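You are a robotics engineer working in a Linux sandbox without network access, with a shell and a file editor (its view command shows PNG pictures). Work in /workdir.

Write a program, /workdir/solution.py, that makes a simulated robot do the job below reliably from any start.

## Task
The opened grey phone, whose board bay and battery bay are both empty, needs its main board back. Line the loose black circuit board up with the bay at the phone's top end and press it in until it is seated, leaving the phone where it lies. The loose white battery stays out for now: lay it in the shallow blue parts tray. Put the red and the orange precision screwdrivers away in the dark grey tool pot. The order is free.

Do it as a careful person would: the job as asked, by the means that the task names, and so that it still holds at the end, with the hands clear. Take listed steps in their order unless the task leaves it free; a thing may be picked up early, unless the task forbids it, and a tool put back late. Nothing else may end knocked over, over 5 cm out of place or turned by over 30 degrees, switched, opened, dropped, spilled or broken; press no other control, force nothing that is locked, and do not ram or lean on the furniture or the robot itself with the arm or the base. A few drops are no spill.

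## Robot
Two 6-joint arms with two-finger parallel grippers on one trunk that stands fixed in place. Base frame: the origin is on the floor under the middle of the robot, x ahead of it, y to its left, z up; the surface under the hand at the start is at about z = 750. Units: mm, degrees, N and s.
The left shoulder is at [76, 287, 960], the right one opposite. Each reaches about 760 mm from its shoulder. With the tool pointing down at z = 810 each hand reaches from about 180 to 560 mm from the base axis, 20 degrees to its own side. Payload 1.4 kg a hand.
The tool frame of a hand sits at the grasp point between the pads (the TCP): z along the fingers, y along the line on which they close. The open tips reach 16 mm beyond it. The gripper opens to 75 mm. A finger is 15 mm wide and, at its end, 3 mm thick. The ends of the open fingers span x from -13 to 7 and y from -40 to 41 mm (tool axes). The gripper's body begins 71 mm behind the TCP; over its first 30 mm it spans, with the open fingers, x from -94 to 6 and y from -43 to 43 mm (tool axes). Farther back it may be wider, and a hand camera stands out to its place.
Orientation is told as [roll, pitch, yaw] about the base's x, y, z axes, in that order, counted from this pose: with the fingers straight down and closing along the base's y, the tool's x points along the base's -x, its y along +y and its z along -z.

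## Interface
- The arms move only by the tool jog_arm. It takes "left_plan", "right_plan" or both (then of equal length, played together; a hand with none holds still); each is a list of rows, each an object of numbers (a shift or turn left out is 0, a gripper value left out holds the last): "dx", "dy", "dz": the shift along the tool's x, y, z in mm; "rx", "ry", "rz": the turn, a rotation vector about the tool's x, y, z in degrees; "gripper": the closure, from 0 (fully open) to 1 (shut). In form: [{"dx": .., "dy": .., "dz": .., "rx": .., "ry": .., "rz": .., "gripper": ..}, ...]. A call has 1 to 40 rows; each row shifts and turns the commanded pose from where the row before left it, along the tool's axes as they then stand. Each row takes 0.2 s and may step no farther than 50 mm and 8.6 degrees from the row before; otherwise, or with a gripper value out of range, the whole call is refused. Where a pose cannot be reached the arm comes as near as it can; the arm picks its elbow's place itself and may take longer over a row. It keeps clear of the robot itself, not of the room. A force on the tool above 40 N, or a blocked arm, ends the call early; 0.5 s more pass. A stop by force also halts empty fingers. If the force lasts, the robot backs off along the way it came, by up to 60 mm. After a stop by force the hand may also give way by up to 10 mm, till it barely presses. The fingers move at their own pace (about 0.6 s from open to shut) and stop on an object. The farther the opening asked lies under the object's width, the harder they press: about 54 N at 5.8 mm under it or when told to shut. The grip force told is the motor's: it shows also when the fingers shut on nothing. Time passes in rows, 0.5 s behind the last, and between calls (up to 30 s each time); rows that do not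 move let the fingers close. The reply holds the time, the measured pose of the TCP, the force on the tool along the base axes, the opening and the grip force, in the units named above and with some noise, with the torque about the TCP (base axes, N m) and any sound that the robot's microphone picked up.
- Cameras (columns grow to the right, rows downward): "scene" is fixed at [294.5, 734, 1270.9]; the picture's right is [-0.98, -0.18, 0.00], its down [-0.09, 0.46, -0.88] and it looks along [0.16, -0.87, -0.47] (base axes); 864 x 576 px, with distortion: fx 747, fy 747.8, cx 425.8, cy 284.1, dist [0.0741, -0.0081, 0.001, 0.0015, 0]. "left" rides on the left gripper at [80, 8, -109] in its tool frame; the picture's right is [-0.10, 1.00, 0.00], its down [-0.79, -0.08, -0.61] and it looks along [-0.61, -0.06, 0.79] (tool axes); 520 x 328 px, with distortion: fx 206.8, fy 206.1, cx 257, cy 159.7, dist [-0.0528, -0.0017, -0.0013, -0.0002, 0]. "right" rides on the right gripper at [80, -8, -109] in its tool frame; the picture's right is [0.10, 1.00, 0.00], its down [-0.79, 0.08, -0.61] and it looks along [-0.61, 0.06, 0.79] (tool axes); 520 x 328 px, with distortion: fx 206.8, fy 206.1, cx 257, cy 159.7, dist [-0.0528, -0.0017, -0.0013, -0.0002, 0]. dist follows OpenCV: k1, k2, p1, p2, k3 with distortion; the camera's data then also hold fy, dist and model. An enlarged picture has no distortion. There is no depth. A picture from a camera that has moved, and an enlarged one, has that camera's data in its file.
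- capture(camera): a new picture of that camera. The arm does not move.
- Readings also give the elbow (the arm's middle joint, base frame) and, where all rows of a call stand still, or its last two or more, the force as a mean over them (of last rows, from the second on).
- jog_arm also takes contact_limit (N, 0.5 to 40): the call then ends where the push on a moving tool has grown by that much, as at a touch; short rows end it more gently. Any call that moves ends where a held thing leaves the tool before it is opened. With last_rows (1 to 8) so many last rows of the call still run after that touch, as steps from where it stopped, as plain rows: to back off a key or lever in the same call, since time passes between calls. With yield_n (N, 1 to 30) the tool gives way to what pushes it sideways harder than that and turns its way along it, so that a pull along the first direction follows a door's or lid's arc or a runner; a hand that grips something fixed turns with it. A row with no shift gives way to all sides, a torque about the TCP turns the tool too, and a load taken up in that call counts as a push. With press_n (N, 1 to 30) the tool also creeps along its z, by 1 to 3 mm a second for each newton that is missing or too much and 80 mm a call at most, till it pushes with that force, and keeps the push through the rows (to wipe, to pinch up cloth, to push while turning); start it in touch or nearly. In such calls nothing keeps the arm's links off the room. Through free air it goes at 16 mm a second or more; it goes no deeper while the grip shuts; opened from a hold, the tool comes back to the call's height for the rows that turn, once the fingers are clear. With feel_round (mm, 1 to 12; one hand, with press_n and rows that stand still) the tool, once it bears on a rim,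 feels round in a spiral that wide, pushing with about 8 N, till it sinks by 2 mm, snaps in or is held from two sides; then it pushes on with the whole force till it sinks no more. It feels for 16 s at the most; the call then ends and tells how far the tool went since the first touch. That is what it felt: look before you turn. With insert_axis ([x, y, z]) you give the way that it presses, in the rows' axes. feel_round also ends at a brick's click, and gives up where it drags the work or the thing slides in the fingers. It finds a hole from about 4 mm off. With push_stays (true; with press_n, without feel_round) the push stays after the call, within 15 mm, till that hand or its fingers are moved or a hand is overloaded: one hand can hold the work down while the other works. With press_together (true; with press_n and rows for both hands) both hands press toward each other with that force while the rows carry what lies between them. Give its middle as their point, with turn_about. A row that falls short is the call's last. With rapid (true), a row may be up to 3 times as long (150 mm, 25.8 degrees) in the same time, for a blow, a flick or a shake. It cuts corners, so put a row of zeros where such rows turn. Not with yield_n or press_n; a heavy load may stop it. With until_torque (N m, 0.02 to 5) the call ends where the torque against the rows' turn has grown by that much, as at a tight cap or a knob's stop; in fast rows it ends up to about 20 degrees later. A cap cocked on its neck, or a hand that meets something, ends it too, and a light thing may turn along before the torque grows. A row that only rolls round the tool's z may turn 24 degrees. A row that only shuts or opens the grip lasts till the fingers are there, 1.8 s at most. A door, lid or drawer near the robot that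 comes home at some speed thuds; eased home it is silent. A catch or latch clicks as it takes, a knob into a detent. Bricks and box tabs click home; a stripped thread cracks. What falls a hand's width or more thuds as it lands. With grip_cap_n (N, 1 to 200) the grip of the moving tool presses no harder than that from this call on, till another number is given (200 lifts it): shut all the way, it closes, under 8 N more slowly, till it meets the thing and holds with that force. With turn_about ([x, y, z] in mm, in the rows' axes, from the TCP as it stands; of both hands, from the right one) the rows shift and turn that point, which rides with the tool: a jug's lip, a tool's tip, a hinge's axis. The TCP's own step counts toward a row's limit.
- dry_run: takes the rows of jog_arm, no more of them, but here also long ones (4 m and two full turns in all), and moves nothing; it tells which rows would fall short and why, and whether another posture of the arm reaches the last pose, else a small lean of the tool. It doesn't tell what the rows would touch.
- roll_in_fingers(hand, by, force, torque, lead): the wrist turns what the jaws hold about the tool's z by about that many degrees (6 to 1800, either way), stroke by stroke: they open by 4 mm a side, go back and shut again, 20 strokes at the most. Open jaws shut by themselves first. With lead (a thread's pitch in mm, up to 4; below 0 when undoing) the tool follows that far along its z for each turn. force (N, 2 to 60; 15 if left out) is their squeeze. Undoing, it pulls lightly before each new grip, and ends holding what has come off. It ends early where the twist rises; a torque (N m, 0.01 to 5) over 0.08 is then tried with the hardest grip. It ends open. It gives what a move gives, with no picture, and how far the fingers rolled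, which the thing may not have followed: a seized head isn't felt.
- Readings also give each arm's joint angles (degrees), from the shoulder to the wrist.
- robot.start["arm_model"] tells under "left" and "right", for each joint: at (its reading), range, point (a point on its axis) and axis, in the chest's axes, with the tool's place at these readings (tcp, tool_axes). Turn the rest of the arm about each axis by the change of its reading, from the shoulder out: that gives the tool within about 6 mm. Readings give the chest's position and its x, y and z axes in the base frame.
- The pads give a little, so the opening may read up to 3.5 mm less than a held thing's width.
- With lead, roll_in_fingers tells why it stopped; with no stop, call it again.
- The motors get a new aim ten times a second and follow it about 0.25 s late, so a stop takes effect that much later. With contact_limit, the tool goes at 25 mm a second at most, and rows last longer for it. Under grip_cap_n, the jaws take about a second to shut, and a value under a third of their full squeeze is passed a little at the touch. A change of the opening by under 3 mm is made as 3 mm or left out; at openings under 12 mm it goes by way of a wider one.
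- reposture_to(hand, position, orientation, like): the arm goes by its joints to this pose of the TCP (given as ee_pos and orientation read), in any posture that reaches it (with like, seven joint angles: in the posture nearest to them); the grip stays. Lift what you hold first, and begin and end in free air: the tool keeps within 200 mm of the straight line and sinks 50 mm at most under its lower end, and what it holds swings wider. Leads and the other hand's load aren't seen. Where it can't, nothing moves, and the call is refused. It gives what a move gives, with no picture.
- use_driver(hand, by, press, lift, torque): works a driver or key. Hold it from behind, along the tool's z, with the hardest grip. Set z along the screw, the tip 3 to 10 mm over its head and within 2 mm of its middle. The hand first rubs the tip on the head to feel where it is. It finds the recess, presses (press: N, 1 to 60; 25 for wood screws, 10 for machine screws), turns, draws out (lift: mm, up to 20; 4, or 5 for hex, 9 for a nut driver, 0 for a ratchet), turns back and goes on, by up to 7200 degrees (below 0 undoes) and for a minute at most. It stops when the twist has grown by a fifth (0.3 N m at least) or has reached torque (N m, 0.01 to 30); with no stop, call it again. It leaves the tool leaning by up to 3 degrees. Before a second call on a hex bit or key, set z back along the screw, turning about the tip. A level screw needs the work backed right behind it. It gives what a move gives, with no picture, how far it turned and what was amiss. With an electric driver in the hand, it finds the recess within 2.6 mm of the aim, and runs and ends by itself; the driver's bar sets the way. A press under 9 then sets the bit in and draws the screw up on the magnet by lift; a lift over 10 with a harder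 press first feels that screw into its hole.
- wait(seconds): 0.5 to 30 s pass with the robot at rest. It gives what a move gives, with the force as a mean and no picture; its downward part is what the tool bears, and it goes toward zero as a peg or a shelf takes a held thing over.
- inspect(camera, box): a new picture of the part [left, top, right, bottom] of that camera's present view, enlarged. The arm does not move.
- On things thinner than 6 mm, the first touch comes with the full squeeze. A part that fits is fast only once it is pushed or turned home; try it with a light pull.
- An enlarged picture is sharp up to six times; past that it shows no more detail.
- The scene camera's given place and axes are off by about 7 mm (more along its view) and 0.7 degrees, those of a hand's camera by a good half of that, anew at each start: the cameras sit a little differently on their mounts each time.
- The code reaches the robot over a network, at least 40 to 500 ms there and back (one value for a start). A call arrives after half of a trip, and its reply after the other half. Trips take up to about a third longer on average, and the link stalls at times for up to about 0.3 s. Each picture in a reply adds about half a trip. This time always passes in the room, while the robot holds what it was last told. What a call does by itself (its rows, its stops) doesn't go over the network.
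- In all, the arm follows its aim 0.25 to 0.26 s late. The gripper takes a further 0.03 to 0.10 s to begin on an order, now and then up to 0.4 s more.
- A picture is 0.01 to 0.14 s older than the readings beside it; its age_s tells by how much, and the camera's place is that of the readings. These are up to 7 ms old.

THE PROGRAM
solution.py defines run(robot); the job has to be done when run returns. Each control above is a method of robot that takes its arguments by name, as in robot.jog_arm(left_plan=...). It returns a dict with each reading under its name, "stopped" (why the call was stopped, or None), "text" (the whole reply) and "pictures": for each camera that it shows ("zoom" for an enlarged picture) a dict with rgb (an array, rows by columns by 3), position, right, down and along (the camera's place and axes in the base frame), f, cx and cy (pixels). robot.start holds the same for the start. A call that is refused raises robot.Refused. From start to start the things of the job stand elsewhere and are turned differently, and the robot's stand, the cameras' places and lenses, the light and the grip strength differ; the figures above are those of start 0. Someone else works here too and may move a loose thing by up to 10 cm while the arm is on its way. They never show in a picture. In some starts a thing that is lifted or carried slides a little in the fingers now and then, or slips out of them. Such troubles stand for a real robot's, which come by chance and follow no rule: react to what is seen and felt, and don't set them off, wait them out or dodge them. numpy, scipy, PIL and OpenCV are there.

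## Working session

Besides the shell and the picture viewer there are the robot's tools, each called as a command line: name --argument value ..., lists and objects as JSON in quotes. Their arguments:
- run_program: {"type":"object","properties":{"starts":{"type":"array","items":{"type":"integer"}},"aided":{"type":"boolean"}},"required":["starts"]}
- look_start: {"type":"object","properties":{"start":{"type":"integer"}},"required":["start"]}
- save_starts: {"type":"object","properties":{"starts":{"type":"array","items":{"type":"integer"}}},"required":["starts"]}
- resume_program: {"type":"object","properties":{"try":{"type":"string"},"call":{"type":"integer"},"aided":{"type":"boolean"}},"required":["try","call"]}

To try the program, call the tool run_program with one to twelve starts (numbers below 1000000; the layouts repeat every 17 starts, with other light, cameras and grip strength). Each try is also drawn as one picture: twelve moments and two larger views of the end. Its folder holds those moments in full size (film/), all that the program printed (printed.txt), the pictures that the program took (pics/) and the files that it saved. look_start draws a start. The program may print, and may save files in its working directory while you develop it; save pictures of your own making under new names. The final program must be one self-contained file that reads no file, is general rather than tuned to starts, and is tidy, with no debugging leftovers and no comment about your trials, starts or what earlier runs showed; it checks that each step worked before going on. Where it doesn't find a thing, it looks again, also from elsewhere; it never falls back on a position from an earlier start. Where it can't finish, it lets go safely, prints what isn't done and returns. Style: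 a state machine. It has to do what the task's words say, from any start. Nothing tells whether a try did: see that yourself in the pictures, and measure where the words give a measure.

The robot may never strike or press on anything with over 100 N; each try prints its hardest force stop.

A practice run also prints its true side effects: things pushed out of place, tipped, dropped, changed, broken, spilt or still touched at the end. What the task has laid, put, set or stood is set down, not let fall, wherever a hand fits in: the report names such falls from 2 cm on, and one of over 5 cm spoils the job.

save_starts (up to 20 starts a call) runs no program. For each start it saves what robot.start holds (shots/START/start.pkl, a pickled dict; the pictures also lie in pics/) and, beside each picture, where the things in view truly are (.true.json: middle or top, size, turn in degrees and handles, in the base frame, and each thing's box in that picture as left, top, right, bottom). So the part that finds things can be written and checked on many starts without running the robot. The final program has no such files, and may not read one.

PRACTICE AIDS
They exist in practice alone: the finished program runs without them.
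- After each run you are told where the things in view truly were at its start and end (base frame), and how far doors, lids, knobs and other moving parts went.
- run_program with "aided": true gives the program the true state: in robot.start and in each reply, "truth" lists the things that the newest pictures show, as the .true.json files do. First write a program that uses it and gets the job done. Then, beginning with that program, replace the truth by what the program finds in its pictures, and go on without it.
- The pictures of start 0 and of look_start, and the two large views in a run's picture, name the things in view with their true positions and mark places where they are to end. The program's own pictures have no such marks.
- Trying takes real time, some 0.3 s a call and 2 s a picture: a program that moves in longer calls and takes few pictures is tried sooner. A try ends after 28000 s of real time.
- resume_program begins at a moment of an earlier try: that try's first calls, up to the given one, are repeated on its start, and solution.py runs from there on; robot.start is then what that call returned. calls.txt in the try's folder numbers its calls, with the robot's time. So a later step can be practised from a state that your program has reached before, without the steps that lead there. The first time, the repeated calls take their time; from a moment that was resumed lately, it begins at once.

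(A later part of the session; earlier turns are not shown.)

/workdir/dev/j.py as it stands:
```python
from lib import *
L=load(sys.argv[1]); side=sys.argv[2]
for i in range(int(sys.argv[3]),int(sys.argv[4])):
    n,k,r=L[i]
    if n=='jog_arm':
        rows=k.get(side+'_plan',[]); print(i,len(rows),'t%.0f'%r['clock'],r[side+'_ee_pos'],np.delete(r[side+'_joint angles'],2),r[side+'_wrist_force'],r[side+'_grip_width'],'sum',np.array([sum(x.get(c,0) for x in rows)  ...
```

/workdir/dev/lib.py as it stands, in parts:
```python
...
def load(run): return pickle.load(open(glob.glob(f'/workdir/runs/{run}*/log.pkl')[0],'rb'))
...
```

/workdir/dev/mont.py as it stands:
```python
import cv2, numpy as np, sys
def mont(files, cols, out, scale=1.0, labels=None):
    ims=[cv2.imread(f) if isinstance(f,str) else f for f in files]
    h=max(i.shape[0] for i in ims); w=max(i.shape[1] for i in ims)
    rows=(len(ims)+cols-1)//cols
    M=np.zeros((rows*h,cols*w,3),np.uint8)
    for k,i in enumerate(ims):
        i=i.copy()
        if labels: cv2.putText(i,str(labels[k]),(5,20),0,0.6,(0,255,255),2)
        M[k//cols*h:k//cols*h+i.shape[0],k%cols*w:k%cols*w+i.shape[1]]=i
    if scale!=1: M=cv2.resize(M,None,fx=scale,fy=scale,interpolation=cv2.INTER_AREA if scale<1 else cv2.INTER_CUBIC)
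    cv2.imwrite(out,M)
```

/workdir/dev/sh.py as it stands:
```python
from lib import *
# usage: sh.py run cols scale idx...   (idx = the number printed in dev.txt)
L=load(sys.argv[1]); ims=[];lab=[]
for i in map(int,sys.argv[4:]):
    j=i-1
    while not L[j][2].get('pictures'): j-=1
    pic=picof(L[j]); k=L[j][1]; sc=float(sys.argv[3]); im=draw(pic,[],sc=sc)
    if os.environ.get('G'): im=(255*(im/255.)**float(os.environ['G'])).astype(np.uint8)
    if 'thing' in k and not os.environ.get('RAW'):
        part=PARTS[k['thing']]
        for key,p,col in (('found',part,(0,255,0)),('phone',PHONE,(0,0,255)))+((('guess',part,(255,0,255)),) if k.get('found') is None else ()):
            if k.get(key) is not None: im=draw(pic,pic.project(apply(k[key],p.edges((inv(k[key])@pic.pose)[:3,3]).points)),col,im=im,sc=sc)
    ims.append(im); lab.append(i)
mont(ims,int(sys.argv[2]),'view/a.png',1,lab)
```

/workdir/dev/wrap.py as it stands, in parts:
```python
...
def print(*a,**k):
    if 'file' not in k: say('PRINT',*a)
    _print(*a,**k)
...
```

```bash
cd /workdir; cut -c1-190 runs/016_start20/dev.txt | grep -v "wide\|bottle" | sed -n 1,200p
```

```text
  1 SURVEY None
  4   fingers sup 0.71 sh 1.00 [ 3.2 -0.8  0.4]
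  6   sight l phone OK m 0.59 sup 0.93 sh 1.00 [275.2 70.9 750.0 | 0.0 0.0 -0.2]err [-7.2  1.1] true [232, 70, 753] y-90 t0
  7   sight l main board OK m 0.80 sup 0.94 sh 1.00 [411.8 208.5 750.0 | 0.0 0.0 -0.1]err [-7.2 -1.5] true [419, 210, 752] y-90 t0
  8   sight l battery OK m 0.56 sup 0.80 sh 0.90 [421.2 -49.3 750.0 | 0.0 0.0 0.1]err [-8.8 -0.3] true [430, -49, 752] y0 t0
  9   sight l tray NO m 0.92 sup 0.49 sh 1.00 [ 386.2 -137.2  762. ]
 10   sight l tray NO m 0.38 sup 0.00 sh 0.69 [450.2 250.8 762. ]
 11   sight l tray NO m 0.35 sup 0.00 sh 0.45 [462.2  46.8 762. ]
 12   sight l red screwdriver OK m 0.87 None [239.9 302.5 750.0 | 0.0 0.0 3.1]err [-8.2 -0.7] true [299, 306, 754] y-90 t88
 13   sight l orange screwdriver OK m 0.75 None [402.4 51.3 750.0 | 0.0 0.0 -82.8]err [ -5.2 -29.3] true [414, 30, 755] y-8 t85
 14   sight l tool pot NO m 0.24 sup 0.17 sh 0.90 [472.2 422.8 830. ]
 15   sight l tool pot NO m 0.18 sup 0.10 sh 1.00 [362.2 -75.2 830. ]
 16   sight l tool pot NO m 0.17 sup 0.16 sh 0.86 [ 492.2 -173.2  830. ]
 19   fingers sup 0.82 sh 0.99 [-0.7  2.1 12.4]
 21   sight r tray OK m 0.93 sup 1.00 sh 1.00 [410.4 -139.7 750.0 | 0.0 0.0 -2.1]err [11.4 -2.7] true [399, -137, 758] y0 t0
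 22   sight r tool pot NO m 0.18 sup 0.08 sh 1.00 [ 389.4 -143.9  830. ]
 23   sight r tool pot NO m 0.15 None [ 297.4 -343.9  830. ]
 24   sight r tool pot NO m 0.17 sup 0.11 sh 0.88 [457.4 122.1 830. ]
 28   sight l tool pot OK m 0.64 sup 0.80 sh 1.00 [479.3 334.0 750.0 | 0.0 0.0 4.6]err [-5.7 -0. ] true [485, 334, 790] y55 t0
 30 LOCATE main board
 30 APPROACH main board
 30   plan ('left', Grasp(cost=0.0, along=0, yaw=0, lean=0, roll=0, width=64.5, opening=75.0), 'None')
 33   sight l main board OK m 0.80 sup 0.96 sh 1.00 [411.6 211.9 750.0 | 0.0 0.0 0.1]err [-7.4  1.9] true [419, 210, 752] y-90 t0
 33 APPROACH main board
 33   plan ('left', Grasp(cost=0.7, along=0, yaw=0, lean=7, roll=0, width=64.5, opening=75.0), 'None')
 36   sight l main board OK m 0.83 sup 0.92 sh 1.00 [412.3 212.4 750.0 | 0.0 0.0 0.1]err [-6.7  2.4] true [419, 210, 752] y-90 t0
 36 TAKE main board
 38   sight l main board OK m 0.79 sup 0.91 sh 1.00 [412.1 214.0 750.0 | 0.0 0.0 0.4]err [-6.9  4. ] true [419, 210, 752] y-90 t0
 41   touch [-0.   0.1 -0.8] [3.5, -1.2, 6.1]
 44   hand True m 0.66 sup 0.95 sh 0.92 w 64.1 [-0.5 0.3 0.3 | -0.1 0.2 -0.1] err [-7.3  3.5] true [418, 211, 782] y-90 t0
 44 LINE_UP main board
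 46   sight l phone OK m 0.43 sup 0.99 sh 0.68 [274.2 71.3 750.0 | 0.0 0.0 0.3]err [-8.2  1. ] true [232, 70, 753] y-90 t0
 48   bay [0.9 -0.1 24.3 | -0.1 -0.4 0.1] sup 0.88 sh 0.92 ph sup 0.96 sh 0.56 (array([ 1.,  0., 22.]), 0.0, 0, [773.0, 778.0])
 58   bay [-0.1 -1.2 9.8 | -0.0 0.1 -0.0] sup 0.79 sh 0.91 ph sup 0.99 sh 0.50 (array([-1., -1.,  8.]), 0.0, 0, [759.0, 763.0])
 61   bay [-0.6 -0.5 8.9 | -0.1 -0.1 -0.2] sup 0.80 sh 0.92 ph sup 0.98 sh 0.50 (array([-1.,  0.,  7.]), 0.0, 0, [758.0, 762.0])
 61   release [276.4 72.8 775.1 | 0.0 -6.9 0.6] 64.1
 64 CHECK_BAY main board
 65   bay [1.0 -0.6 5.3 | -0.3 -0.7 -0.3] sup 0.81 sh 1.00 ph sup 0.98 sh 0.47 (array([0., 0., 3.]), 0.0, 0, [754.0, 759.0])
 65 PRESS main board
 69   touch [ 0.2  0.4 -0.2] [0.8, -0.4, 5.6]
 84 NUDGE main board
 88   touch [-0.6  1.9 -0.3] [1.0, -0.7, 6.1]
 97 CHECK_BAY main board
 98   bay [0.3 -0.4 5.6 | -0.1 -2.2 0.2] sup 0.76 sh 1.00 ph sup 0.99 sh 0.49 (array([-1.,  0.,  3.]), 0.0, 0, [754.0, 759.0])
 98 PRESS main board
102   touch [ 0.1  0.5 -0.6] [-1.6, 1.2, 5.4]
117 NUDGE main board
121   touch [-1.   1.2 -0.7] [-3.0, 4.3, 5.7]
127 CHECK_BAY main board
128   bay [0.3 -0.4 5.5 | 0.1 -2.3 0.2] sup 0.76 sh 1.00 ph sup 0.98 sh 0.49 (array([-1.,  0.,  3.]), 0.0, 0, [754.0, 759.0])
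128 PRESS main board
133   touch [-0.5  1.2 -0.6] [1.1, -1.5, 5.9]
148 NUDGE main board
152   touch [-0.2 -0.4 -0.4] [1.2, -0.9, 6.2]
160 CHECK_BAY main board
161   bay [0.4 -0.3 5.5 | -0.0 -2.2 0.3] sup 0.76 sh 1.00 ph sup 1.00 sh 0.47 (array([-1.,  0.,  3.]), 0.0, 0, [754.0, 759.0])
161 PRESS main board
161 PRINT press: too many rounds of pressing
161 RECOVER main board
166   sight l main board OK m 0.70 sup 0.72 sh 1.00 [274.3 73.5 755.4 | 0.1 0.1 0.8]err [-6.7  3.5] true [281, 70, 756] y-90 t0
166 LOCATE main board
166 APPROACH main board
166   plan ('left', Grasp(cost=0.0, along=0, yaw=0, lean=0, roll=0, width=64.5, opening=75.0), 'None')
169   sight l main board OK m 0.72 sup 0.77 sh 1.00 [273.9 73.6 755.3 | 0.0 -2.0 0.9]err [-7.2  3.6] true [281, 70, 756] y-90 t0
169 TAKE main board
171   sight l main board OK m 0.70 sup 0.74 sh 1.00 [272.8 73.0 755.0 | -0.0 0.2 0.6]err [-8.2  3. ] true [281, 70, 756] y-90 t0
179   hand True m 0.71 sup 0.93 sh 0.92 w 64.1 [1.6 0.3 -1.2 | -0.2 -0.1 -0.8] err [-8.4  3.2] true [281, 72, 787] y-91 t0
179 LINE_UP main board
181   sight l phone OK m 0.48 sup 0.97 sh 0.73 [273.0 75.4 750.0 | 0.0 0.0 1.3]err [-8.4  3.2] true [231, 71, 753] y-89 t0
183   bay [1.4 0.7 23.5 | 0.0 -0.3 0.4] sup 0.87 sh 0.91 ph sup 0.97 sh 0.55 (array([ 1.,  2., 22.]), 0.0, 0, [772.0, 777.0])
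188   bay [1.1 -0.7 9.8 | -0.2 -0.1 0.1] sup 0.84 sh 0.91 ph sup 0.91 sh 0.50 (array([1., 0., 8.]), 0.0, 0, [759.0, 763.0])
191   bay [-0.1 0.4 8.9 | 0.1 -0.4 0.1] sup 0.84 sh 0.92 ph sup 0.98 sh 0.49 (array([0., 2., 7.]), 0.0, 0, [758.0, 762.0])
191   release [271.6 74.2 776.4 | 0.2 0.1 1.9] 64.1
194 CHECK_BAY main board
195   bay [0.8 -0.4 5.4 | 0.1 -1.4 0.1] sup 0.83 sh 1.00 ph sup 0.94 sh 0.42 (array([0., 1., 3.]), 0.0, 0, [754.0, 759.0])
195 PRESS main board
199   touch [ 0.2  0.1 -0.8] [2.0, -0.8, 6.6]
206    !! ['heard: snap'] [-0.6, -1.4, 25.5]
210   bay [0.6 -0.6 3.9 | -0.4 -0.1 -0.3] sup 0.78 sh 1.00 ph sup 0.99 sh 0.40 (array([0., 1., 2.]), 0.0, 0, [753.0, 757.0])
210 LOCATE red screwdriver
210 APPROACH red screwdriver
210   plan ('left', Grasp(cost=0.5, along=59, yaw=0, lean=0, roll=0, width=7.0, opening=26.0), 'None')
213   sight l red screwdriver OK m 0.90 None [236.8 306.8 750.0 | 0.0 0.0 4.7]err [-11.3   5. ] true [299, 306, 754] y-90 t88
213 TAKE red screwdriver
216   sight l red screwdriver OK m 0.89 None [236.1 306.8 750.0 | 0.0 0.0 4.8]err [-12.1   5.1] true [299, 306, 754] y-90 t88
219   touch [-0.8  0.2 -0.5] [0.6, -0.8, 4.1]
222   hand True m 0.89 None w 5.4 [3.0 0.9 0.0 | 0.0 0.0 -0.9] err [-9.4  4.5] true [298, 310, 786] y-91 t88
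222 STAND_IN_POT red screwdriver
224   sight l tool pot OK m 0.51 sup 0.93 sh 1.00 [475.8 335.8 750.0 | 0.0 0.0 -4.4]err [-9.2  1.8] true [485, 334, 790] y55 t0
225   hand False m 0.51 sup 0.93 sh 1.00 w 5.4 [3.0 0.9 0.0 | 0.0 0.0 -0.9] err [-11.6   2.5] true [474, 253, 889] y-22 t158
230 PRINT stand_in_pot: the red screwdriver is not in the fingers
230 RECOVER red screwdriver
231   release [486.1 331.2 841.2 | -0.2 -62.8 5.0] 0.7
232    !! ['heard: thud'] [-0.4, 0.2, 4.3]
236   sight l red screwdriver NO m -1.00 None [286.9 311.1 754.5]
236 LOCATE red screwdriver
239   sight l red screwdriver NO m 0.20 None [407.2  26.8 754.5]
240   sight l red screwdriver NO m 0.20 None [405.2 250.8 754.5]
241   sight l red screwdriver NO m 0.18 None [457.2  32.8 754.5]
245   sight r red screwdriver NO m 0.20 None [454.3 -25.7 754.5]
246   sight r red screwdriver NO m 0.19 None [ 412.3 -247.7  754.5]
247   sight r red screwdriver NO m 0.20 None [ 440.3 -289.7  754.5]
251   sight l red screwdriver OK m 0.85 None [516.9 318.1 750.0 | -0.0 -0.0 -144.7]err [-5.7  3.6] true [481, 285, 754] y-54 t88
251 APPROACH red screwdriver
251   plan None
251 FETCH red screwdriver
251 PRINT fetch: the red screwdriver can't be reached
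251 RECOVER red screwdriver
254   sight l red screwdriver OK m 0.86 None [517.2 318.1 750.0 | -0.0 -0.0 -144.6]err [-5.4  3.5] true [481, 285, 754] y-54 t88
254 LOCATE red screwdriver
254 APPROACH red screwdriver
254   plan None
254 FETCH red screwdriver
254 PRINT fetch: the red screwdriver can't be reached
254 RECOVER red screwdriver
257   sight l red screwdriver OK m 0.85 None [517.4 318.2 750.0 | -0.0 -0.0 -144.6]err [-5.2  3.7] true [481, 285, 754] y-54 t88
257 LOCATE orange screwdriver
257 APPROACH orange screwdriver
257   plan ('right', Grasp(cost=1.4, along=23, yaw=180, lean=14, roll=0, width=7.0, opening=26.0), '[366.2 135.9 750.0 | 0.0 0.0 -82.8]')
262   sight r orange screwdriver NO m 0.84 None [408.8   0.7 754.5]
264   sight r orange screwdriver OK m 0.83 None [413.8 -16.3 750.0 | 0.0 0.0 91.3]err [-1.3  4.7] true [414, 30, 755] y-8 t85
264 APPROACH orange screwdriver
264   plan ('left', Grasp(cost=0.0, along=23, yaw=180, lean=0, roll=0, width=7.0, opening=26.0), 'None')
268   sight l orange screwdriver OK m 0.90 None [409.3 -22.1 750.0 | 0.0 0.0 93.9]err [-8.1 -1.2] true [414, 30, 755] y-8 t85
268 TAKE orange screwdriver
271   sight l orange screwdriver OK m 0.89 None [409.3 -22.9 750.0 | 0.0 0.0 94.3]err [-8.6 -2. ] true [414, 30, 755] y-8 t85
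277   touch [-1.6  0.5  0.7] [-5.1, 5.7, 4.8]
279    !! ['stopped in row 6 (left hand): the held thing left the tool; the commanded pose is now the measured one'] [-0.2, -1.0, -0.2]
279 PRINT take: stopped in row 6 (left hand): the held thing left the tool; the commanded pose is now the measured one
279 RECOVER orange screwdriver
280   release [409.8 -0.7 798.5 | 0.1 0.2 -85.7] 0.0
285   sight l orange screwdriver OK m 0.88 None [429.7 -20.5 750.0 | 0.0 0.0 105.2]err [-6.7  0.8] true [423, 28, 755] y-177 t85
285 LOCATE orange screwdriver
285 APPROACH orange screwdriver
285   plan ('left', Grasp(cost=0.0, along=23, yaw=180, lean=0, roll=0, width=7.0, opening=26.0), 'None')
288   sight l orange screwdriver OK m 0.89 None [430.8 -20.2 750.0 | 0.0 0.0 105.4]err [-5.7  1. ] true [423, 28, 755] y-177 t85
288 TAKE orange screwdriver
291   sight l orange screwdriver OK m 0.88 None [431.0 -20.4 750.0 | 0.0 0.0 105.4]err [-5.5  0.8] true [423, 28, 755] y-177 t85
294   touch [ 0.7 -3.6  4.2] [6.1, -5.8, 6.3]
295 TAKE orange screwdriver
298   sight l orange screwdriver OK m 0.88 None [432.0 -20.3 750.0 | 0.0 0.0 105.3]err [-4.4  0.9] true [423, 28, 755] y-177 t85
303   touch [-1.2 -1.9  0.8] [6.3, -5.6, 5.4]
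306   hand True m 0.88 None w 5.8 [2.0 0.1 0.0 | -0.0 0.0 -0.7] err [-6.6  1.3] true [421, 28, 784] y-177 t85
306 STAND_IN_POT orange screwdriver
308   sight l tool pot OK m 0.66 sup 0.93 sh 1.00 [471.7 336.0 750.0 | 0.0 0.0 -1.1]err [-7.3  4. ] true [479, 332, 790] y50 t0
309   hand False m 0.66 sup 0.93 sh 1.00 w 5.8 [2.0 0.1 0.0 | -0.0 0.0 -0.7] err [-5.8  5.1] true [443, 250, 892] y-134 t60
312   release [481.2 331.1 839.5 | 0.4 -66.0 4.4] 5.8
315 CHECK_POT orange screwdriver
319   sight l tool pot OK m 0.46 sup 0.89 sh 1.00 [472.6 336.2 750.0 | 0.0 0.0 -1.6]err [-6.4  4.2] true [479, 332, 790] y50 t0
320   shows True
320 LOCATE battery
320 APPROACH battery
320   plan ('right', Grasp(cost=0.0, along=0, yaw=90, lean=0, roll=0, width=61.5, opening=75.0), 'None')
324   sight r battery OK m 0.62 sup 0.79 sh 1.00 [431.9 -50.0 750.0 | 0.0 0.0 -3.3]err [-3.1 -3. ] true [435, -47, 752] y-2 t0
324 TAKE battery
326   sight r battery OK m 0.63 sup 0.71 sh 1.00 [429.2 -51.2 750.0 | 0.0 0.0 -4.4]err [-5.8 -4.2] true [435, -47, 752] y-2 t0
330   touch [2.9 3.7 1.8] [1.3, 2.0, 4.9]
333   hand True m 0.55 sup 0.85 sh 0.81 w 61.2 [-0.5 -3.5 -2.4 | -0.1 -0.4 -0.2] err [-6.4 -2.9] true [440, -48, 778] y-2 t0
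333 LAY_IN_TRAY battery
335   sight r tray OK m 0.62 sup 0.97 sh 0.56 [393.3 -140.7 750.0 | 0.0 0.0 176.8]err [-5.7 -3.7] true [399, -137, 758] y0 t0
336   hand True m 0.47 sup 0.94 sh 0.80 w 61.2 [-0.3 -3.7 -2.2 | -0.0 -0.7 -0.4] err [-6.2 -2.9] true [416, -134, 797] y-89 t2
339   touch [0.1 0.2 1.3] [1.2, 0.5, 5.3]
340   release [400.0 -141.7 771.8 | 0.5 -0.0 -3.1] 61.2
343 CHECK_TRAY battery
345   sight r battery OK m 0.59 sup 0.66 sh 1.00 [396.1 -142.5 751.0 | 1.6 -3.4 -93.1]err [-6.1 -3.4] true [402, -139, 756] y-91 t0
346   sight r tray OK m 0.49 sup 1.00 sh 0.91 [393.4 -140.4 750.0 | 0.0 0.0 -2.8]err [-5.6 -3.4] true [399, -137, 758] y0 t0
346 LOCATE red screwdriver
346 APPROACH red screwdriver
346   plan None
346 FETCH red screwdriver
346 PRINT fetch: the red screwdriver can't be reached
346 RECOVER red screwdriver
351   sight r red screwdriver OK m 0.82 None [536.7 294.5 750.0 | -0.0 -0.0 -143.3]err [ 14.8 -21. ] true [481, 285, 754] y-54 t88
351 LOCATE red screwdriver
351 APPROACH red screwdriver
351   plan None
351 FETCH red screwdriver
351 PRINT fetch: the red screwdriver can't be reached
351 RECOVER red screwdriver
356   sight r red screwdriver OK m 0.88 None [538.7 295.5 750.0 | -0.0 -0.0 -143.7]err [ 16.6 -19.7] true [481, 285, 754] y-54 t88
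356 LOCATE red screwdriver
356 APPROACH red screwdriver
356   plan None
356 FETCH red screwdriver
356 PRINT fetch: the red screwdriver can't be reached
356 RECOVER red screwdriver
359   sight r red screwdriver OK m 0.88 None [538.7 295.5 750.0 | -0.0 -0.0 -143.7]err [ 16.6 -19.7] true [481, 285, 754] y-54 t88
359 LOCATE red screwdriver
359 APPROACH red screwdriver
359   plan None
359 FETCH red screwdriver
359 PRINT fetch: the red screwdriver can't be reached
359 RECOVER red screwdriver
362   sight r red screwdriver OK m 0.88 None [538.7 295.9 750.0 | -0.0 -0.0 -143.6]err [ 16.7 -19.4] true [481, 285, 754] y-54 t88
362 FINISH red screwdriver
364 PRINT the red screwdriver is not in the pot
```

```bash
cd /workdir/dev; python3 j.py 016_start20 left 66 84 | cut -c1-200; python3 j.py 016_start20 left 196 208 | cut -c1-200; python3 j.py 016_start20 left 221 233 | cut -c1-200; python3 sh.py 016_start20 3 1 222 224 225 251 306 309
```

```text
66 4 t66 [280.2, 64.0, 786.1] [ 43.4  26.2 119.   28.1  93.4  43.2] [-0.3, 0.4, 2.6] 0.0 sum [ 4.2  3.1 16.5 -0.4  0.8  0. ]
67 6 t68 [281.2, 63.4, 774.9] [ 43.3  28.1 119.3  25.9  93.4  43.2] [-1.5, 2.0, 3.2] 0.0 sum [ 1.3 -0.3 12.2  0.2 -0.   0. ]
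68 1 t68 [281.4, 63.9, 774.6] [ 43.3  28.1 119.4  25.8  93.5  43.2] [0.8, -0.4, 5.6] 0.0 sum [ 2.7  4.7  3.7 -1.3  0.2 -0. ]
69 2 t70 [281.4, 64.6, 774.0] [ 43.2  28.2 119.5  25.7  93.5  43.1] [1.2, -2.1, 8.9] 0.0 sum [ 4.4  6.1  5.8 -1.2  0.6  0.2]
70 2 t70 [280.7, 64.1, 773.8] [ 43.4  28.2 119.5  25.7  93.5  43.2] [0.0, -0.8, 11.6] 0.0 sum [ 3.8  3.7  4.1 -0.9  0.5  0.1]
71 2 t71 [280.8, 64.7, 773.5] [ 43.3  28.3 119.5  25.7  93.5  43.1] [-2.2, 1.3, 12.8] 0.0 sum [ 2.6  4.9  4.2 -0.9  0.5 -0. ]
72 2 t72 [280.6, 64.5, 773.5] [ 43.3  28.2 119.5  25.7  93.5  43.1] [-1.5, 0.9, 13.3] 0.0 sum [ 3.8  3.7  4.  -0.9  0.5  0.2]
73 2 t73 [280.6, 64.5, 773.5] [ 43.3  28.2 119.5  25.7  93.5  43.1] [0.4, 0.3, 12.7] 0.0 sum [ 3.1  4.4  4.1 -0.9  0.5  0. ]
74 2 t73 [280.5, 64.6, 773.5] [ 43.3  28.3 119.5  25.7  93.5  43.1] [-1.1, 0.9, 12.2] 0.0 sum [ 3.5  4.   4.  -0.9  0.5  0.1]
75 2 t74 [280.5, 64.6, 773.5] [ 43.3  28.3 119.5  25.8  93.5  43.1] [-1.0, 0.7, 12.6] 0.0 sum [ 3.8  3.7  3.9 -0.9  0.5  0.2]
76 2 t75 [280.5, 64.6, 773.5] [ 43.3  28.3 119.5  25.8  93.5  43.1] [-1.2, 1.3, 13.1] 0.0 sum [ 3.5  4.   4.  -0.9  0.5  0.1]
77 2 t76 [280.4, 64.7, 773.5] [ 43.3  28.3 119.5  25.8  93.5  43.1] [-1.0, 0.1, 12.3] 0.0 sum [ 3.5  4.   4.  -0.9  0.5  0.1]
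78 2 t76 [280.4, 64.7, 773.5] [ 43.3  28.3 119.5  25.8  93.5  43.1] [-0.6, 0.0, 11.6] 0.0 sum [ 3.5  4.   3.9 -0.9  0.5  0.2]
79 2 t77 [280.4, 64.7, 773.5] [ 43.3  28.3 119.5  25.8  93.5  43.1] [-0.9, 0.9, 11.8] 0.0 sum [ 3.5  3.9  3.9 -0.9  0.5  0.2]
80 2 t78 [299.8, 38.3, 809.8] [ 43.   23.4 117.1  25.6  90.9  43.4] [2.7, -2.6, -2.3] 0.0 sum [-42.5 -48.  -57.4  11.8  -6.3  -1.6]
81 6 t80 [318.0, 17.9, 881.8] [ 42.2  14.7 112.5  30.3  88.1  43.8] [0.7, -2.4, -2.9] 0.0 sum [-31.2 -33.9 -61.9   7.4  -4.2  -0.9]
83 2 t82 [317.4, 17.9, 880.6] [ 42.2  14.8 112.7  30.1  88.   43.8] [-0.5, -0.5, 0.2] 74.9 sum [0 0 0 0 0 0]
196 4 t199 [279.9, 65.6, 785.1] [ 40.8  30.  114.   34.   88.4  41.7] [-0.6, 0.8, 1.2] 0.0 sum [-0.1  5.4 20.8 -0.4  0.4  0.5]
197 6 t201 [278.7, 65.5, 773.6] [ 41.   31.6 114.8  31.8  88.4  41.7] [1.2, -0.4, 4.0] 0.0 sum [ 1.4 -0.1 12.1 -0.1  0.1  0.1]
198 1 t202 [279.0, 65.9, 773.3] [ 40.9  31.6 114.8  31.8  88.5  41.7] [2.0, -0.8, 6.6] 0.0 sum [ 0.7  3.4  4.3 -0.9 -0.1 -0.1]
199 2 t203 [278.9, 66.5, 773.2] [ 40.9  31.7 114.8  31.8  88.6  41.7] [0.0, 0.3, 9.4] 0.0 sum [ 1.   4.9  6.4 -1.2  0.   0.1]
200 2 t204 [278.5, 66.4, 772.8] [ 40.9  31.8 114.8  31.7  88.6  41.6] [-0.1, -0.3, 12.2] 0.0 sum [ 1.   3.3  4.6 -0.8  0.   0. ]
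201 2 t205 [279.1, 67.2, 772.3] [ 40.8  31.9 114.8  31.7  88.6  41.5] [-2.2, 1.8, 14.7] 0.0 sum [ 0.4  3.8  4.6 -0.8  0.  -0.3]
202 2 t206 [278.3, 66.7, 771.8] [ 40.9  32.  114.7  31.8  88.6  41.5] [-0.9, 1.9, 18.3] 0.0 sum [ 2.5  2.1  4.5 -0.8 -0.   0.6]
203 2 t206 [278.8, 67.3, 771.6] [ 40.8  32.  114.8  31.7  88.7  41.5] [0.1, 0.4, 21.0] 0.0 sum [-0.1  4.4  4.6 -0.8  0.  -0.5]
204 2 t207 [277.7, 66.7, 771.2] [ 41.   32.  114.8  31.7  88.7  41.5] [1.0, -0.1, 23.9] 0.0 sum [ 2.6  2.   4.5 -0.8 -0.   0.6]
205 2 t208 [278.8, 67.3, 770.0] [ 40.8  32.3 114.7  31.7  88.6  41.5] [-0.6, -1.4, 25.5] 0.0 sum [ 0.   4.5  4.6 -0.8  0.  -0.3]
206 2 t209 [278.6, 65.9, 772.8] [ 40.8  31.9 114.5  32.   88.3  41.5] [-3.0, 3.0, 2.7] 0.0 sum [-10.9 -27.6 -41.2   6.9  -0.4  -0.3]
207 5 t211 [278.1, 65.6, 800.0] [ 40.9  28.  113.1  37.3  88.2  41.5] [0.4, 0.4, -2.4] 0.0 sum [ -2.2  -4.7 -34.2   0.9  -0.5   0. ]
222 11 t229 [471.4, 251.0, 915.2] [ 7.  18.7 98.6 37.2 93.2 10.1] [-4.6, 0.8, -2.2] 5.4 sum [-183.   -73.8  -78.8    0.6  -23.7    0.1]
225 13 t233 [492.6, 328.8, 923.7] [ -3.9   3.9 135.4 -20.8  89.6  -0.1] [3.1, -0.1, 0.1] 5.4 sum [-34.   79.1   4.5  -0.6 -36.5   1.8]
226 9 t236 [494.6, 328.7, 867.6] [ -3.9  14.3 140.2 -36.2  89.5  -0.1] [-0.6, -1.0, 3.7] 0.7 sum [55.6 -1.2 30.   0.1  0.8 -0. ]
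227 8 t238 [493.8, 328.1, 848.5] [ -3.8  19.3 143.2 -46.5  89.5  -0.1] [-0.1, 0.3, 3.4] 0.7 sum [30.7 -0.2  6.8  0.  -0.1 -0. ]
228 1 t238 [493.6, 328.5, 848.5] [ -4.   19.5 143.6 -47.6  89.4  -0.2] [1.1, 0.1, 2.2] 0.7 sum [ 8.9  1.3 -1.1 -0.   1.6  0.1]
229 1 t239 [493.7, 328.4, 848.1] [ -3.9  19.7 143.7 -47.9  89.4  -0.3] [0.1, -0.7, 4.9] 0.7 sum [ 5.4 -1.1 -0.3  0.   1.   0.1]
230 1 t240 [493.6, 328.3, 848.1] [ -3.9  19.7 143.7 -47.9  89.4  -0.3] [-0.5, -0.3, 6.3] 0.7 sum [0 0 0 0 0 0]
231 2 t241 [483.2, 327.4, 833.0] [ -3.9  20.3 144.1 -45.5  89.5  -0.3] [-0.4, 0.2, 4.3] 14.8 sum [0 0 0 0 0 0]
232 7 t243 [479.9, 327.1, 880.6] [ -3.9   8.9 141.6 -30.9  89.4  -0.2] [0.2, 0.4, -3.2] 14.8 sum [-59.3  -0.7 -26.2   0.1  -2.   -0.1]
```

View /workdir/dev/view/a.png

```text
The path /workdir/dev/view/a.png does not exist. Please provide a valid path.
```

View /workdir/view/a.png

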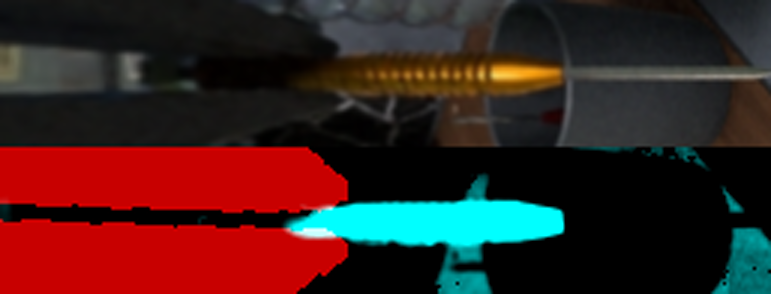

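```bash
cd /workdir/dev; cat j.py; cat lib.py; python3 - <<'P'
from lib import *
L=load('016_start20')
for i in (70,73,76,79,80): print(i,L[i][1],L[i][2]['text'][:900].replace('\n',' | '))
P
```

```text
from lib import *
L=load(sys.argv[1]); side=sys.argv[2]
for i in range(int(sys.argv[3]),int(sys.argv[4])):
    n,k,r=L[i]
    if n=='jog_arm':
        rows=k.get(side+'_plan',[]); print(i,len(rows),'t%.0f'%r['clock'],r[side+'_ee_pos'],np.delete(r[side+'_joint angles'],2),r[side+'_wrist_force'],r[side+'_grip_width'],'sum',np.array([sum(x.get(c,0) for x in rows) for c in('dx','dy','dz','rx','ry','rz')]).round(1))
import glob, pickle, sys, time, os
sys.path.insert(0,'/workdir/dev')
from mont import mont
_src=''.join(open(f).read() for f in sorted(glob.glob('/workdir/dev/src/*.py')))
open('/tmp/_sol.py','w').write(_src)
exec(compile(_src,'/tmp/_sol.py','exec'))
np.set_printoptions(precision=2,suppress=True,linewidth=170)
def load(run): return pickle.load(open(glob.glob(f'/workdir/runs/{run}*/log.pkl')[0],'rb'))
def draw(pic,pts,col=(0,255,0),im=None,sc=1):
    if im is None:
        im=np.ascontiguousarray(np.clip(pic.rgb,0,255).astype(np.uint8)[:,:,::-1])
        if sc!=1: im=cv2.resize(im,None,fx=sc,fy=sc,interpolation=cv2.INTER_CUBIC)
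    for u in pts:
        if np.isfinite(u).all() and abs(u).max()<5000: cv2.circle(im,tuple(np.round(((u+0.5)*sc-0.5)*16).astype(int)),10,col,-1,cv2.LINE_AA,4)
    return im
NAMES={'black main':BOARD,'grey phone':PHONE,'white phone':BATTERY,'tray':TRAY,'red prec':RED,'orange prec':ORANGE,'pot':POT}
PARTS={p.name:p for p in (BOARD,PHONE,BATTERY,TRAY,RED,ORANGE,POT)}
def picof(entry):
    n,k,r=entry; d=list(r['pictures'].values())[0]; pic=Picture(d)
    if 'pose' in k: pic.pose=k['pose']; pic.hidden=np.unpackbits(k['hidden'])[:pic.hidden.size].reshape(pic.hidden.shape)
    return pic
70 {'left_plan': [{'dx': 3.8182601081232974, 'dy': 3.6764597739777827, 'dz': 4.05320686555001, 'rx': -0.9127426779895157, 'ry': 0.493327840305636, 'rz': 0.12642912756398766}, {'dx': -5.684341886080802e-14, 'dy': 1.4210854715202004e-14, 'dz': -1.1368683772161603e-13, 'rx': 1.7524365444834922e-16, 'ry': 5.097547316246202e-16, 'rz': -8.961680049728739e-18}]} clock: 70.4 | left_ee_pos: [280.7, 64.1, 773.8] | left_orientation: [-2.0, -7.2, 0.1] | left_wrist_force: [0.0, -0.8, 11.6] | left_moment: [0.08, 0.01, -0.03] | left_grip_width: 0.0 | left_finger_force: 43.7 | left_joint angles: [43.4, 28.2, 0.0, 119.5, 25.7, 93.5, 43.2] | left_elbow: [165.0, 200.8, 1192.8] | right_ee_pos: [256.6, -317.7, 1004.7] | right_orientation: [1.0, -0.3, 0.0] | right_wrist_force: [0.7, -0.4, -0.3] | right_moment: [-0.04, -0.03, -0.03] | right_grip_width: 74.9 | right_finger_force: 0.1 | right_joint angles: [-4.9, -6.7, 0.0, 105.2, 81.3, 89.0, -4.9] | right_elbow: [49.1, -299.1, 1222.0] | left joints allow a turn about the tool's z of: [170.0, -70.0] | chest position: [0.1, 0.0, 960.0] | chest axes: [[1.0, 0.0, 0.0001], [0.0, 1.0, 0.0], [-0.0001, 0.0, 1.0]]
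73 {'left_plan': [{'dx': 3.076259152389241, 'dy': 4.433802602304951, 'dz': 4.088266040655867, 'rx': -0.9283850476932664, 'ry': 0.5031732877478096, 'rz': 0.0203548558183904}, {'dx': 0.0, 'dy': 2.842170943040401e-14, 'dz': 0.0, 'rx': -1.5238435158615846e-16, 'ry': 4.911028748070979e-16, 'rz': -5.580984430615675e-18}]} clock: 72.7 | left_ee_pos: [280.6, 64.5, 773.5] | left_orientation: [-1.9, -7.2, 0.1] | left_wrist_force: [0.4, 0.3, 12.7] | left_moment: [0.03, 0.04, 0.01] | left_grip_width: 0.0 | left_finger_force: 43.8 | left_joint angles: [43.3, 28.2, 0.0, 119.5, 25.7, 93.5, 43.1] | left_elbow: [165.2, 200.9, 1192.9] | left hand out of reach, approached as far as the arm can: row 1 (row 1: the arm would meet the robot's body; short by 7.0 mm and 1.0 degrees) | right_ee_pos: [256.5, -317.7, 1004.7] | right_orientation: [1.0, -0.3, 0.0] | right_wrist_force: [1.5, 0.9, 0.8] | right_moment: [-0.06, -0.01, -0.02] | right_grip_width: 74.9 | right_finger_force: 0.1 | right_joint angles: [-4.9, -6.7, 0.0, 105.2, 81.3, 89.0, -4.9] | right_elbow: [49.1, -299.1, 1222.0] | left joints allow a turn about the tool's z of: [170.0, -70.0] | chest position: [0.1, 0.0, 960.0] | chest axes: [[1.0, 0.0, 0.0001], [0.0, 1.0, 0.0], [-0.0001, 0.0, 1.0]]
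76 {'left_plan': [{'dx': 3.4859708712554607, 'dy': 3.99953758540795, 'dz': 3.976860139407222, 'rx': -0.9188581786016927, 'ry': 0.49612813983088944, 'rz': 0.14263430563473037}, {'dx': -5.684341886080802e-14, 'dy': 0.0, 'dz': 0.0, 'rx': -4.100425543612502e-16, 'ry': 2.647272835873591e-16, 'rz': -4.8137014500578625e-17}]} clock: 74.9 | left_ee_pos: [280.5, 64.6, 773.5] | left_orientation: [-1.9, -7.1, 0.1] | left_wrist_force: [-1.2, 1.3, 13.1] | left_moment: [0.03, 0.07, 0.01] | left_grip_width: 0.0 | left_finger_force: 43.6 | left_joint angles: [43.3, 28.3, 0.0, 119.5, 25.8, 93.5, 43.1] | left_elbow: [165.2, 200.9, 1192.9] | left hand out of reach, approached as far as the arm can: row 1 (row 1: the arm would meet the robot's body; short by 7.0 mm and 1.0 degrees) | right_ee_pos: [256.5, -317.7, 1004.7] | right_orientation: [1.0, -0.3, 0.0] | right_wrist_force: [0.6, 0.4, -0.3] | right_moment: [-0.03, -0.04, -0.02] | right_grip_width: 74.9 | right_finger_force: 0.1 | right_joint angles: [-4.9, -6.7, 0.0, 105.2, 81.3, 88.9, -4.9] | right_elbow: [49.1, -299.1, 1222.0] | left joints allow a turn about the tool's z of: [170.0, -70.0] | chest position: [0.1, 0.0, 960.0] | chest axes: [[1.0, 0.0, 0.0001], [0.0, 1.0, 0.0], [-0.0001, 0.0, 1.0]]
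79 {'left_plan': [{'dx': 3.517953454978027, 'dy': 3.936799703456728, 'dz': 3.914433073713326, 'rx': -0.9166508831658036, 'ry': 0.49588106707073165, 'rz': 0.1600694220983243}, {'dx': -2.842170943040401e-14, 'dy': 2.842170943040401e-14, 'dz': 0.0, 'rx': -4.923890977714292e-16, 'ry': 7.325659182181712e-18, 'rz': 6.061805469603189e-17}]} clock: 77.2 | left_ee_pos: [280.4, 64.7, 773.5] | left_orientation: [-1.9, -7.1, 0.1] | left_wrist_force: [-0.9, 0.9, 11.8] | left_moment: [-0.01, 0.03, 0.02] | left_grip_width: 0.0 | left_finger_force: 43.8 | left_joint angles: [43.3, 28.3, 0.0, 119.5, 25.8, 93.5, 43.1] | left_elbow: [165.0, 200.1, 1192.9] | left hand out of reach, approached as far as the arm can: row 1 (row 1: the arm would meet the robot's body; short by 7.0 mm and 1.0 degrees) | right_ee_pos: [256.5, -317.7, 1004.7] | right_orientation: [1.0, -0.3, 0.0] | right_wrist_force: [0.5, 0.7, 0.4] | right_moment: [-0.05, -0.06, -0.03] | right_grip_width: 74.9 | right_finger_force: 0.0 | right_joint angles: [-4.9, -6.7, 0.0, 105.2, 81.3, 88.9, -4.9] | right_elbow: [49.1, -299.1, 1222.0] | left joints allow a turn about the tool's z of: [170.0, -70.0] | chest position: [0.1, 0.0, 960.0] | chest axes: [[1.0, 0.0, 0.0001], [0.0, 1.0, 0.0], [-0.0001, 0.0, 1.0]]
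80 {'left_plan': [{'dx': -20.638805582950567, 'dy': -22.38878451500537, 'dz': -30.539811490319835, 'rx': 5.900670375712898, 'ry': -3.1636870736555314, 'rz': -0.7998967053814173}, {'dx': -21.890431143671037, 'dy': -25.646548254464676, 'dz': -26.887946012852353, 'rx': 5.900670375712899, 'ry': -3.1636870736555314, 'rz': -0.7998967053814171}]} clock: 78.1 | left_ee_pos: [299.8, 38.3, 809.8] | left_orientation: [-9.0, -10.7, 1.3] | left_wrist_force: [2.7, -2.6, -2.3] | left_moment: [0.03, -0.01, -0.07] | left_grip_width: 0.0 | left_finger_force: 43.5 | left_joint angles: [43.0, 23.4, 0.0, 117.1, 25.6, 90.9, 43.4] | left_elbow: [151.0, 215.0, 1202.0] | right_ee_pos: [256.5, -317.7, 1004.7] | right_orientation: [1.0, -0.3, 0.0] | right_wrist_force: [0.7, 0.8, -0.5] | right_moment: [-0.03, -0.05, 0.01] | right_grip_width: 74.9 | right_finger_force: 0.0 | right_joint angles: [-4.9, -6.7, 0.0, 105.2, 81.3, 88.9, -4.9] | right_elbow: [49.1, -299.1, 1222.0] | left joints allow a turn about the tool's z of: [170.0, -70.0] | chest position: [0.2, 0.0, 960.0] | chest axes: [[1.0, 0.0, 0.0], [0.0, 1.0, 0.0], [0.0, 0.0, 1.0]]
```

```bash
cd /workdir; sed -i "s#'view/a.png'#'/workdir/view/a.png'#" dev/sh.py; G=0.7 python3 dev/sh.py 016_start20 3 1 222 224 225 251 306 309
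```

```text
(no output)
```

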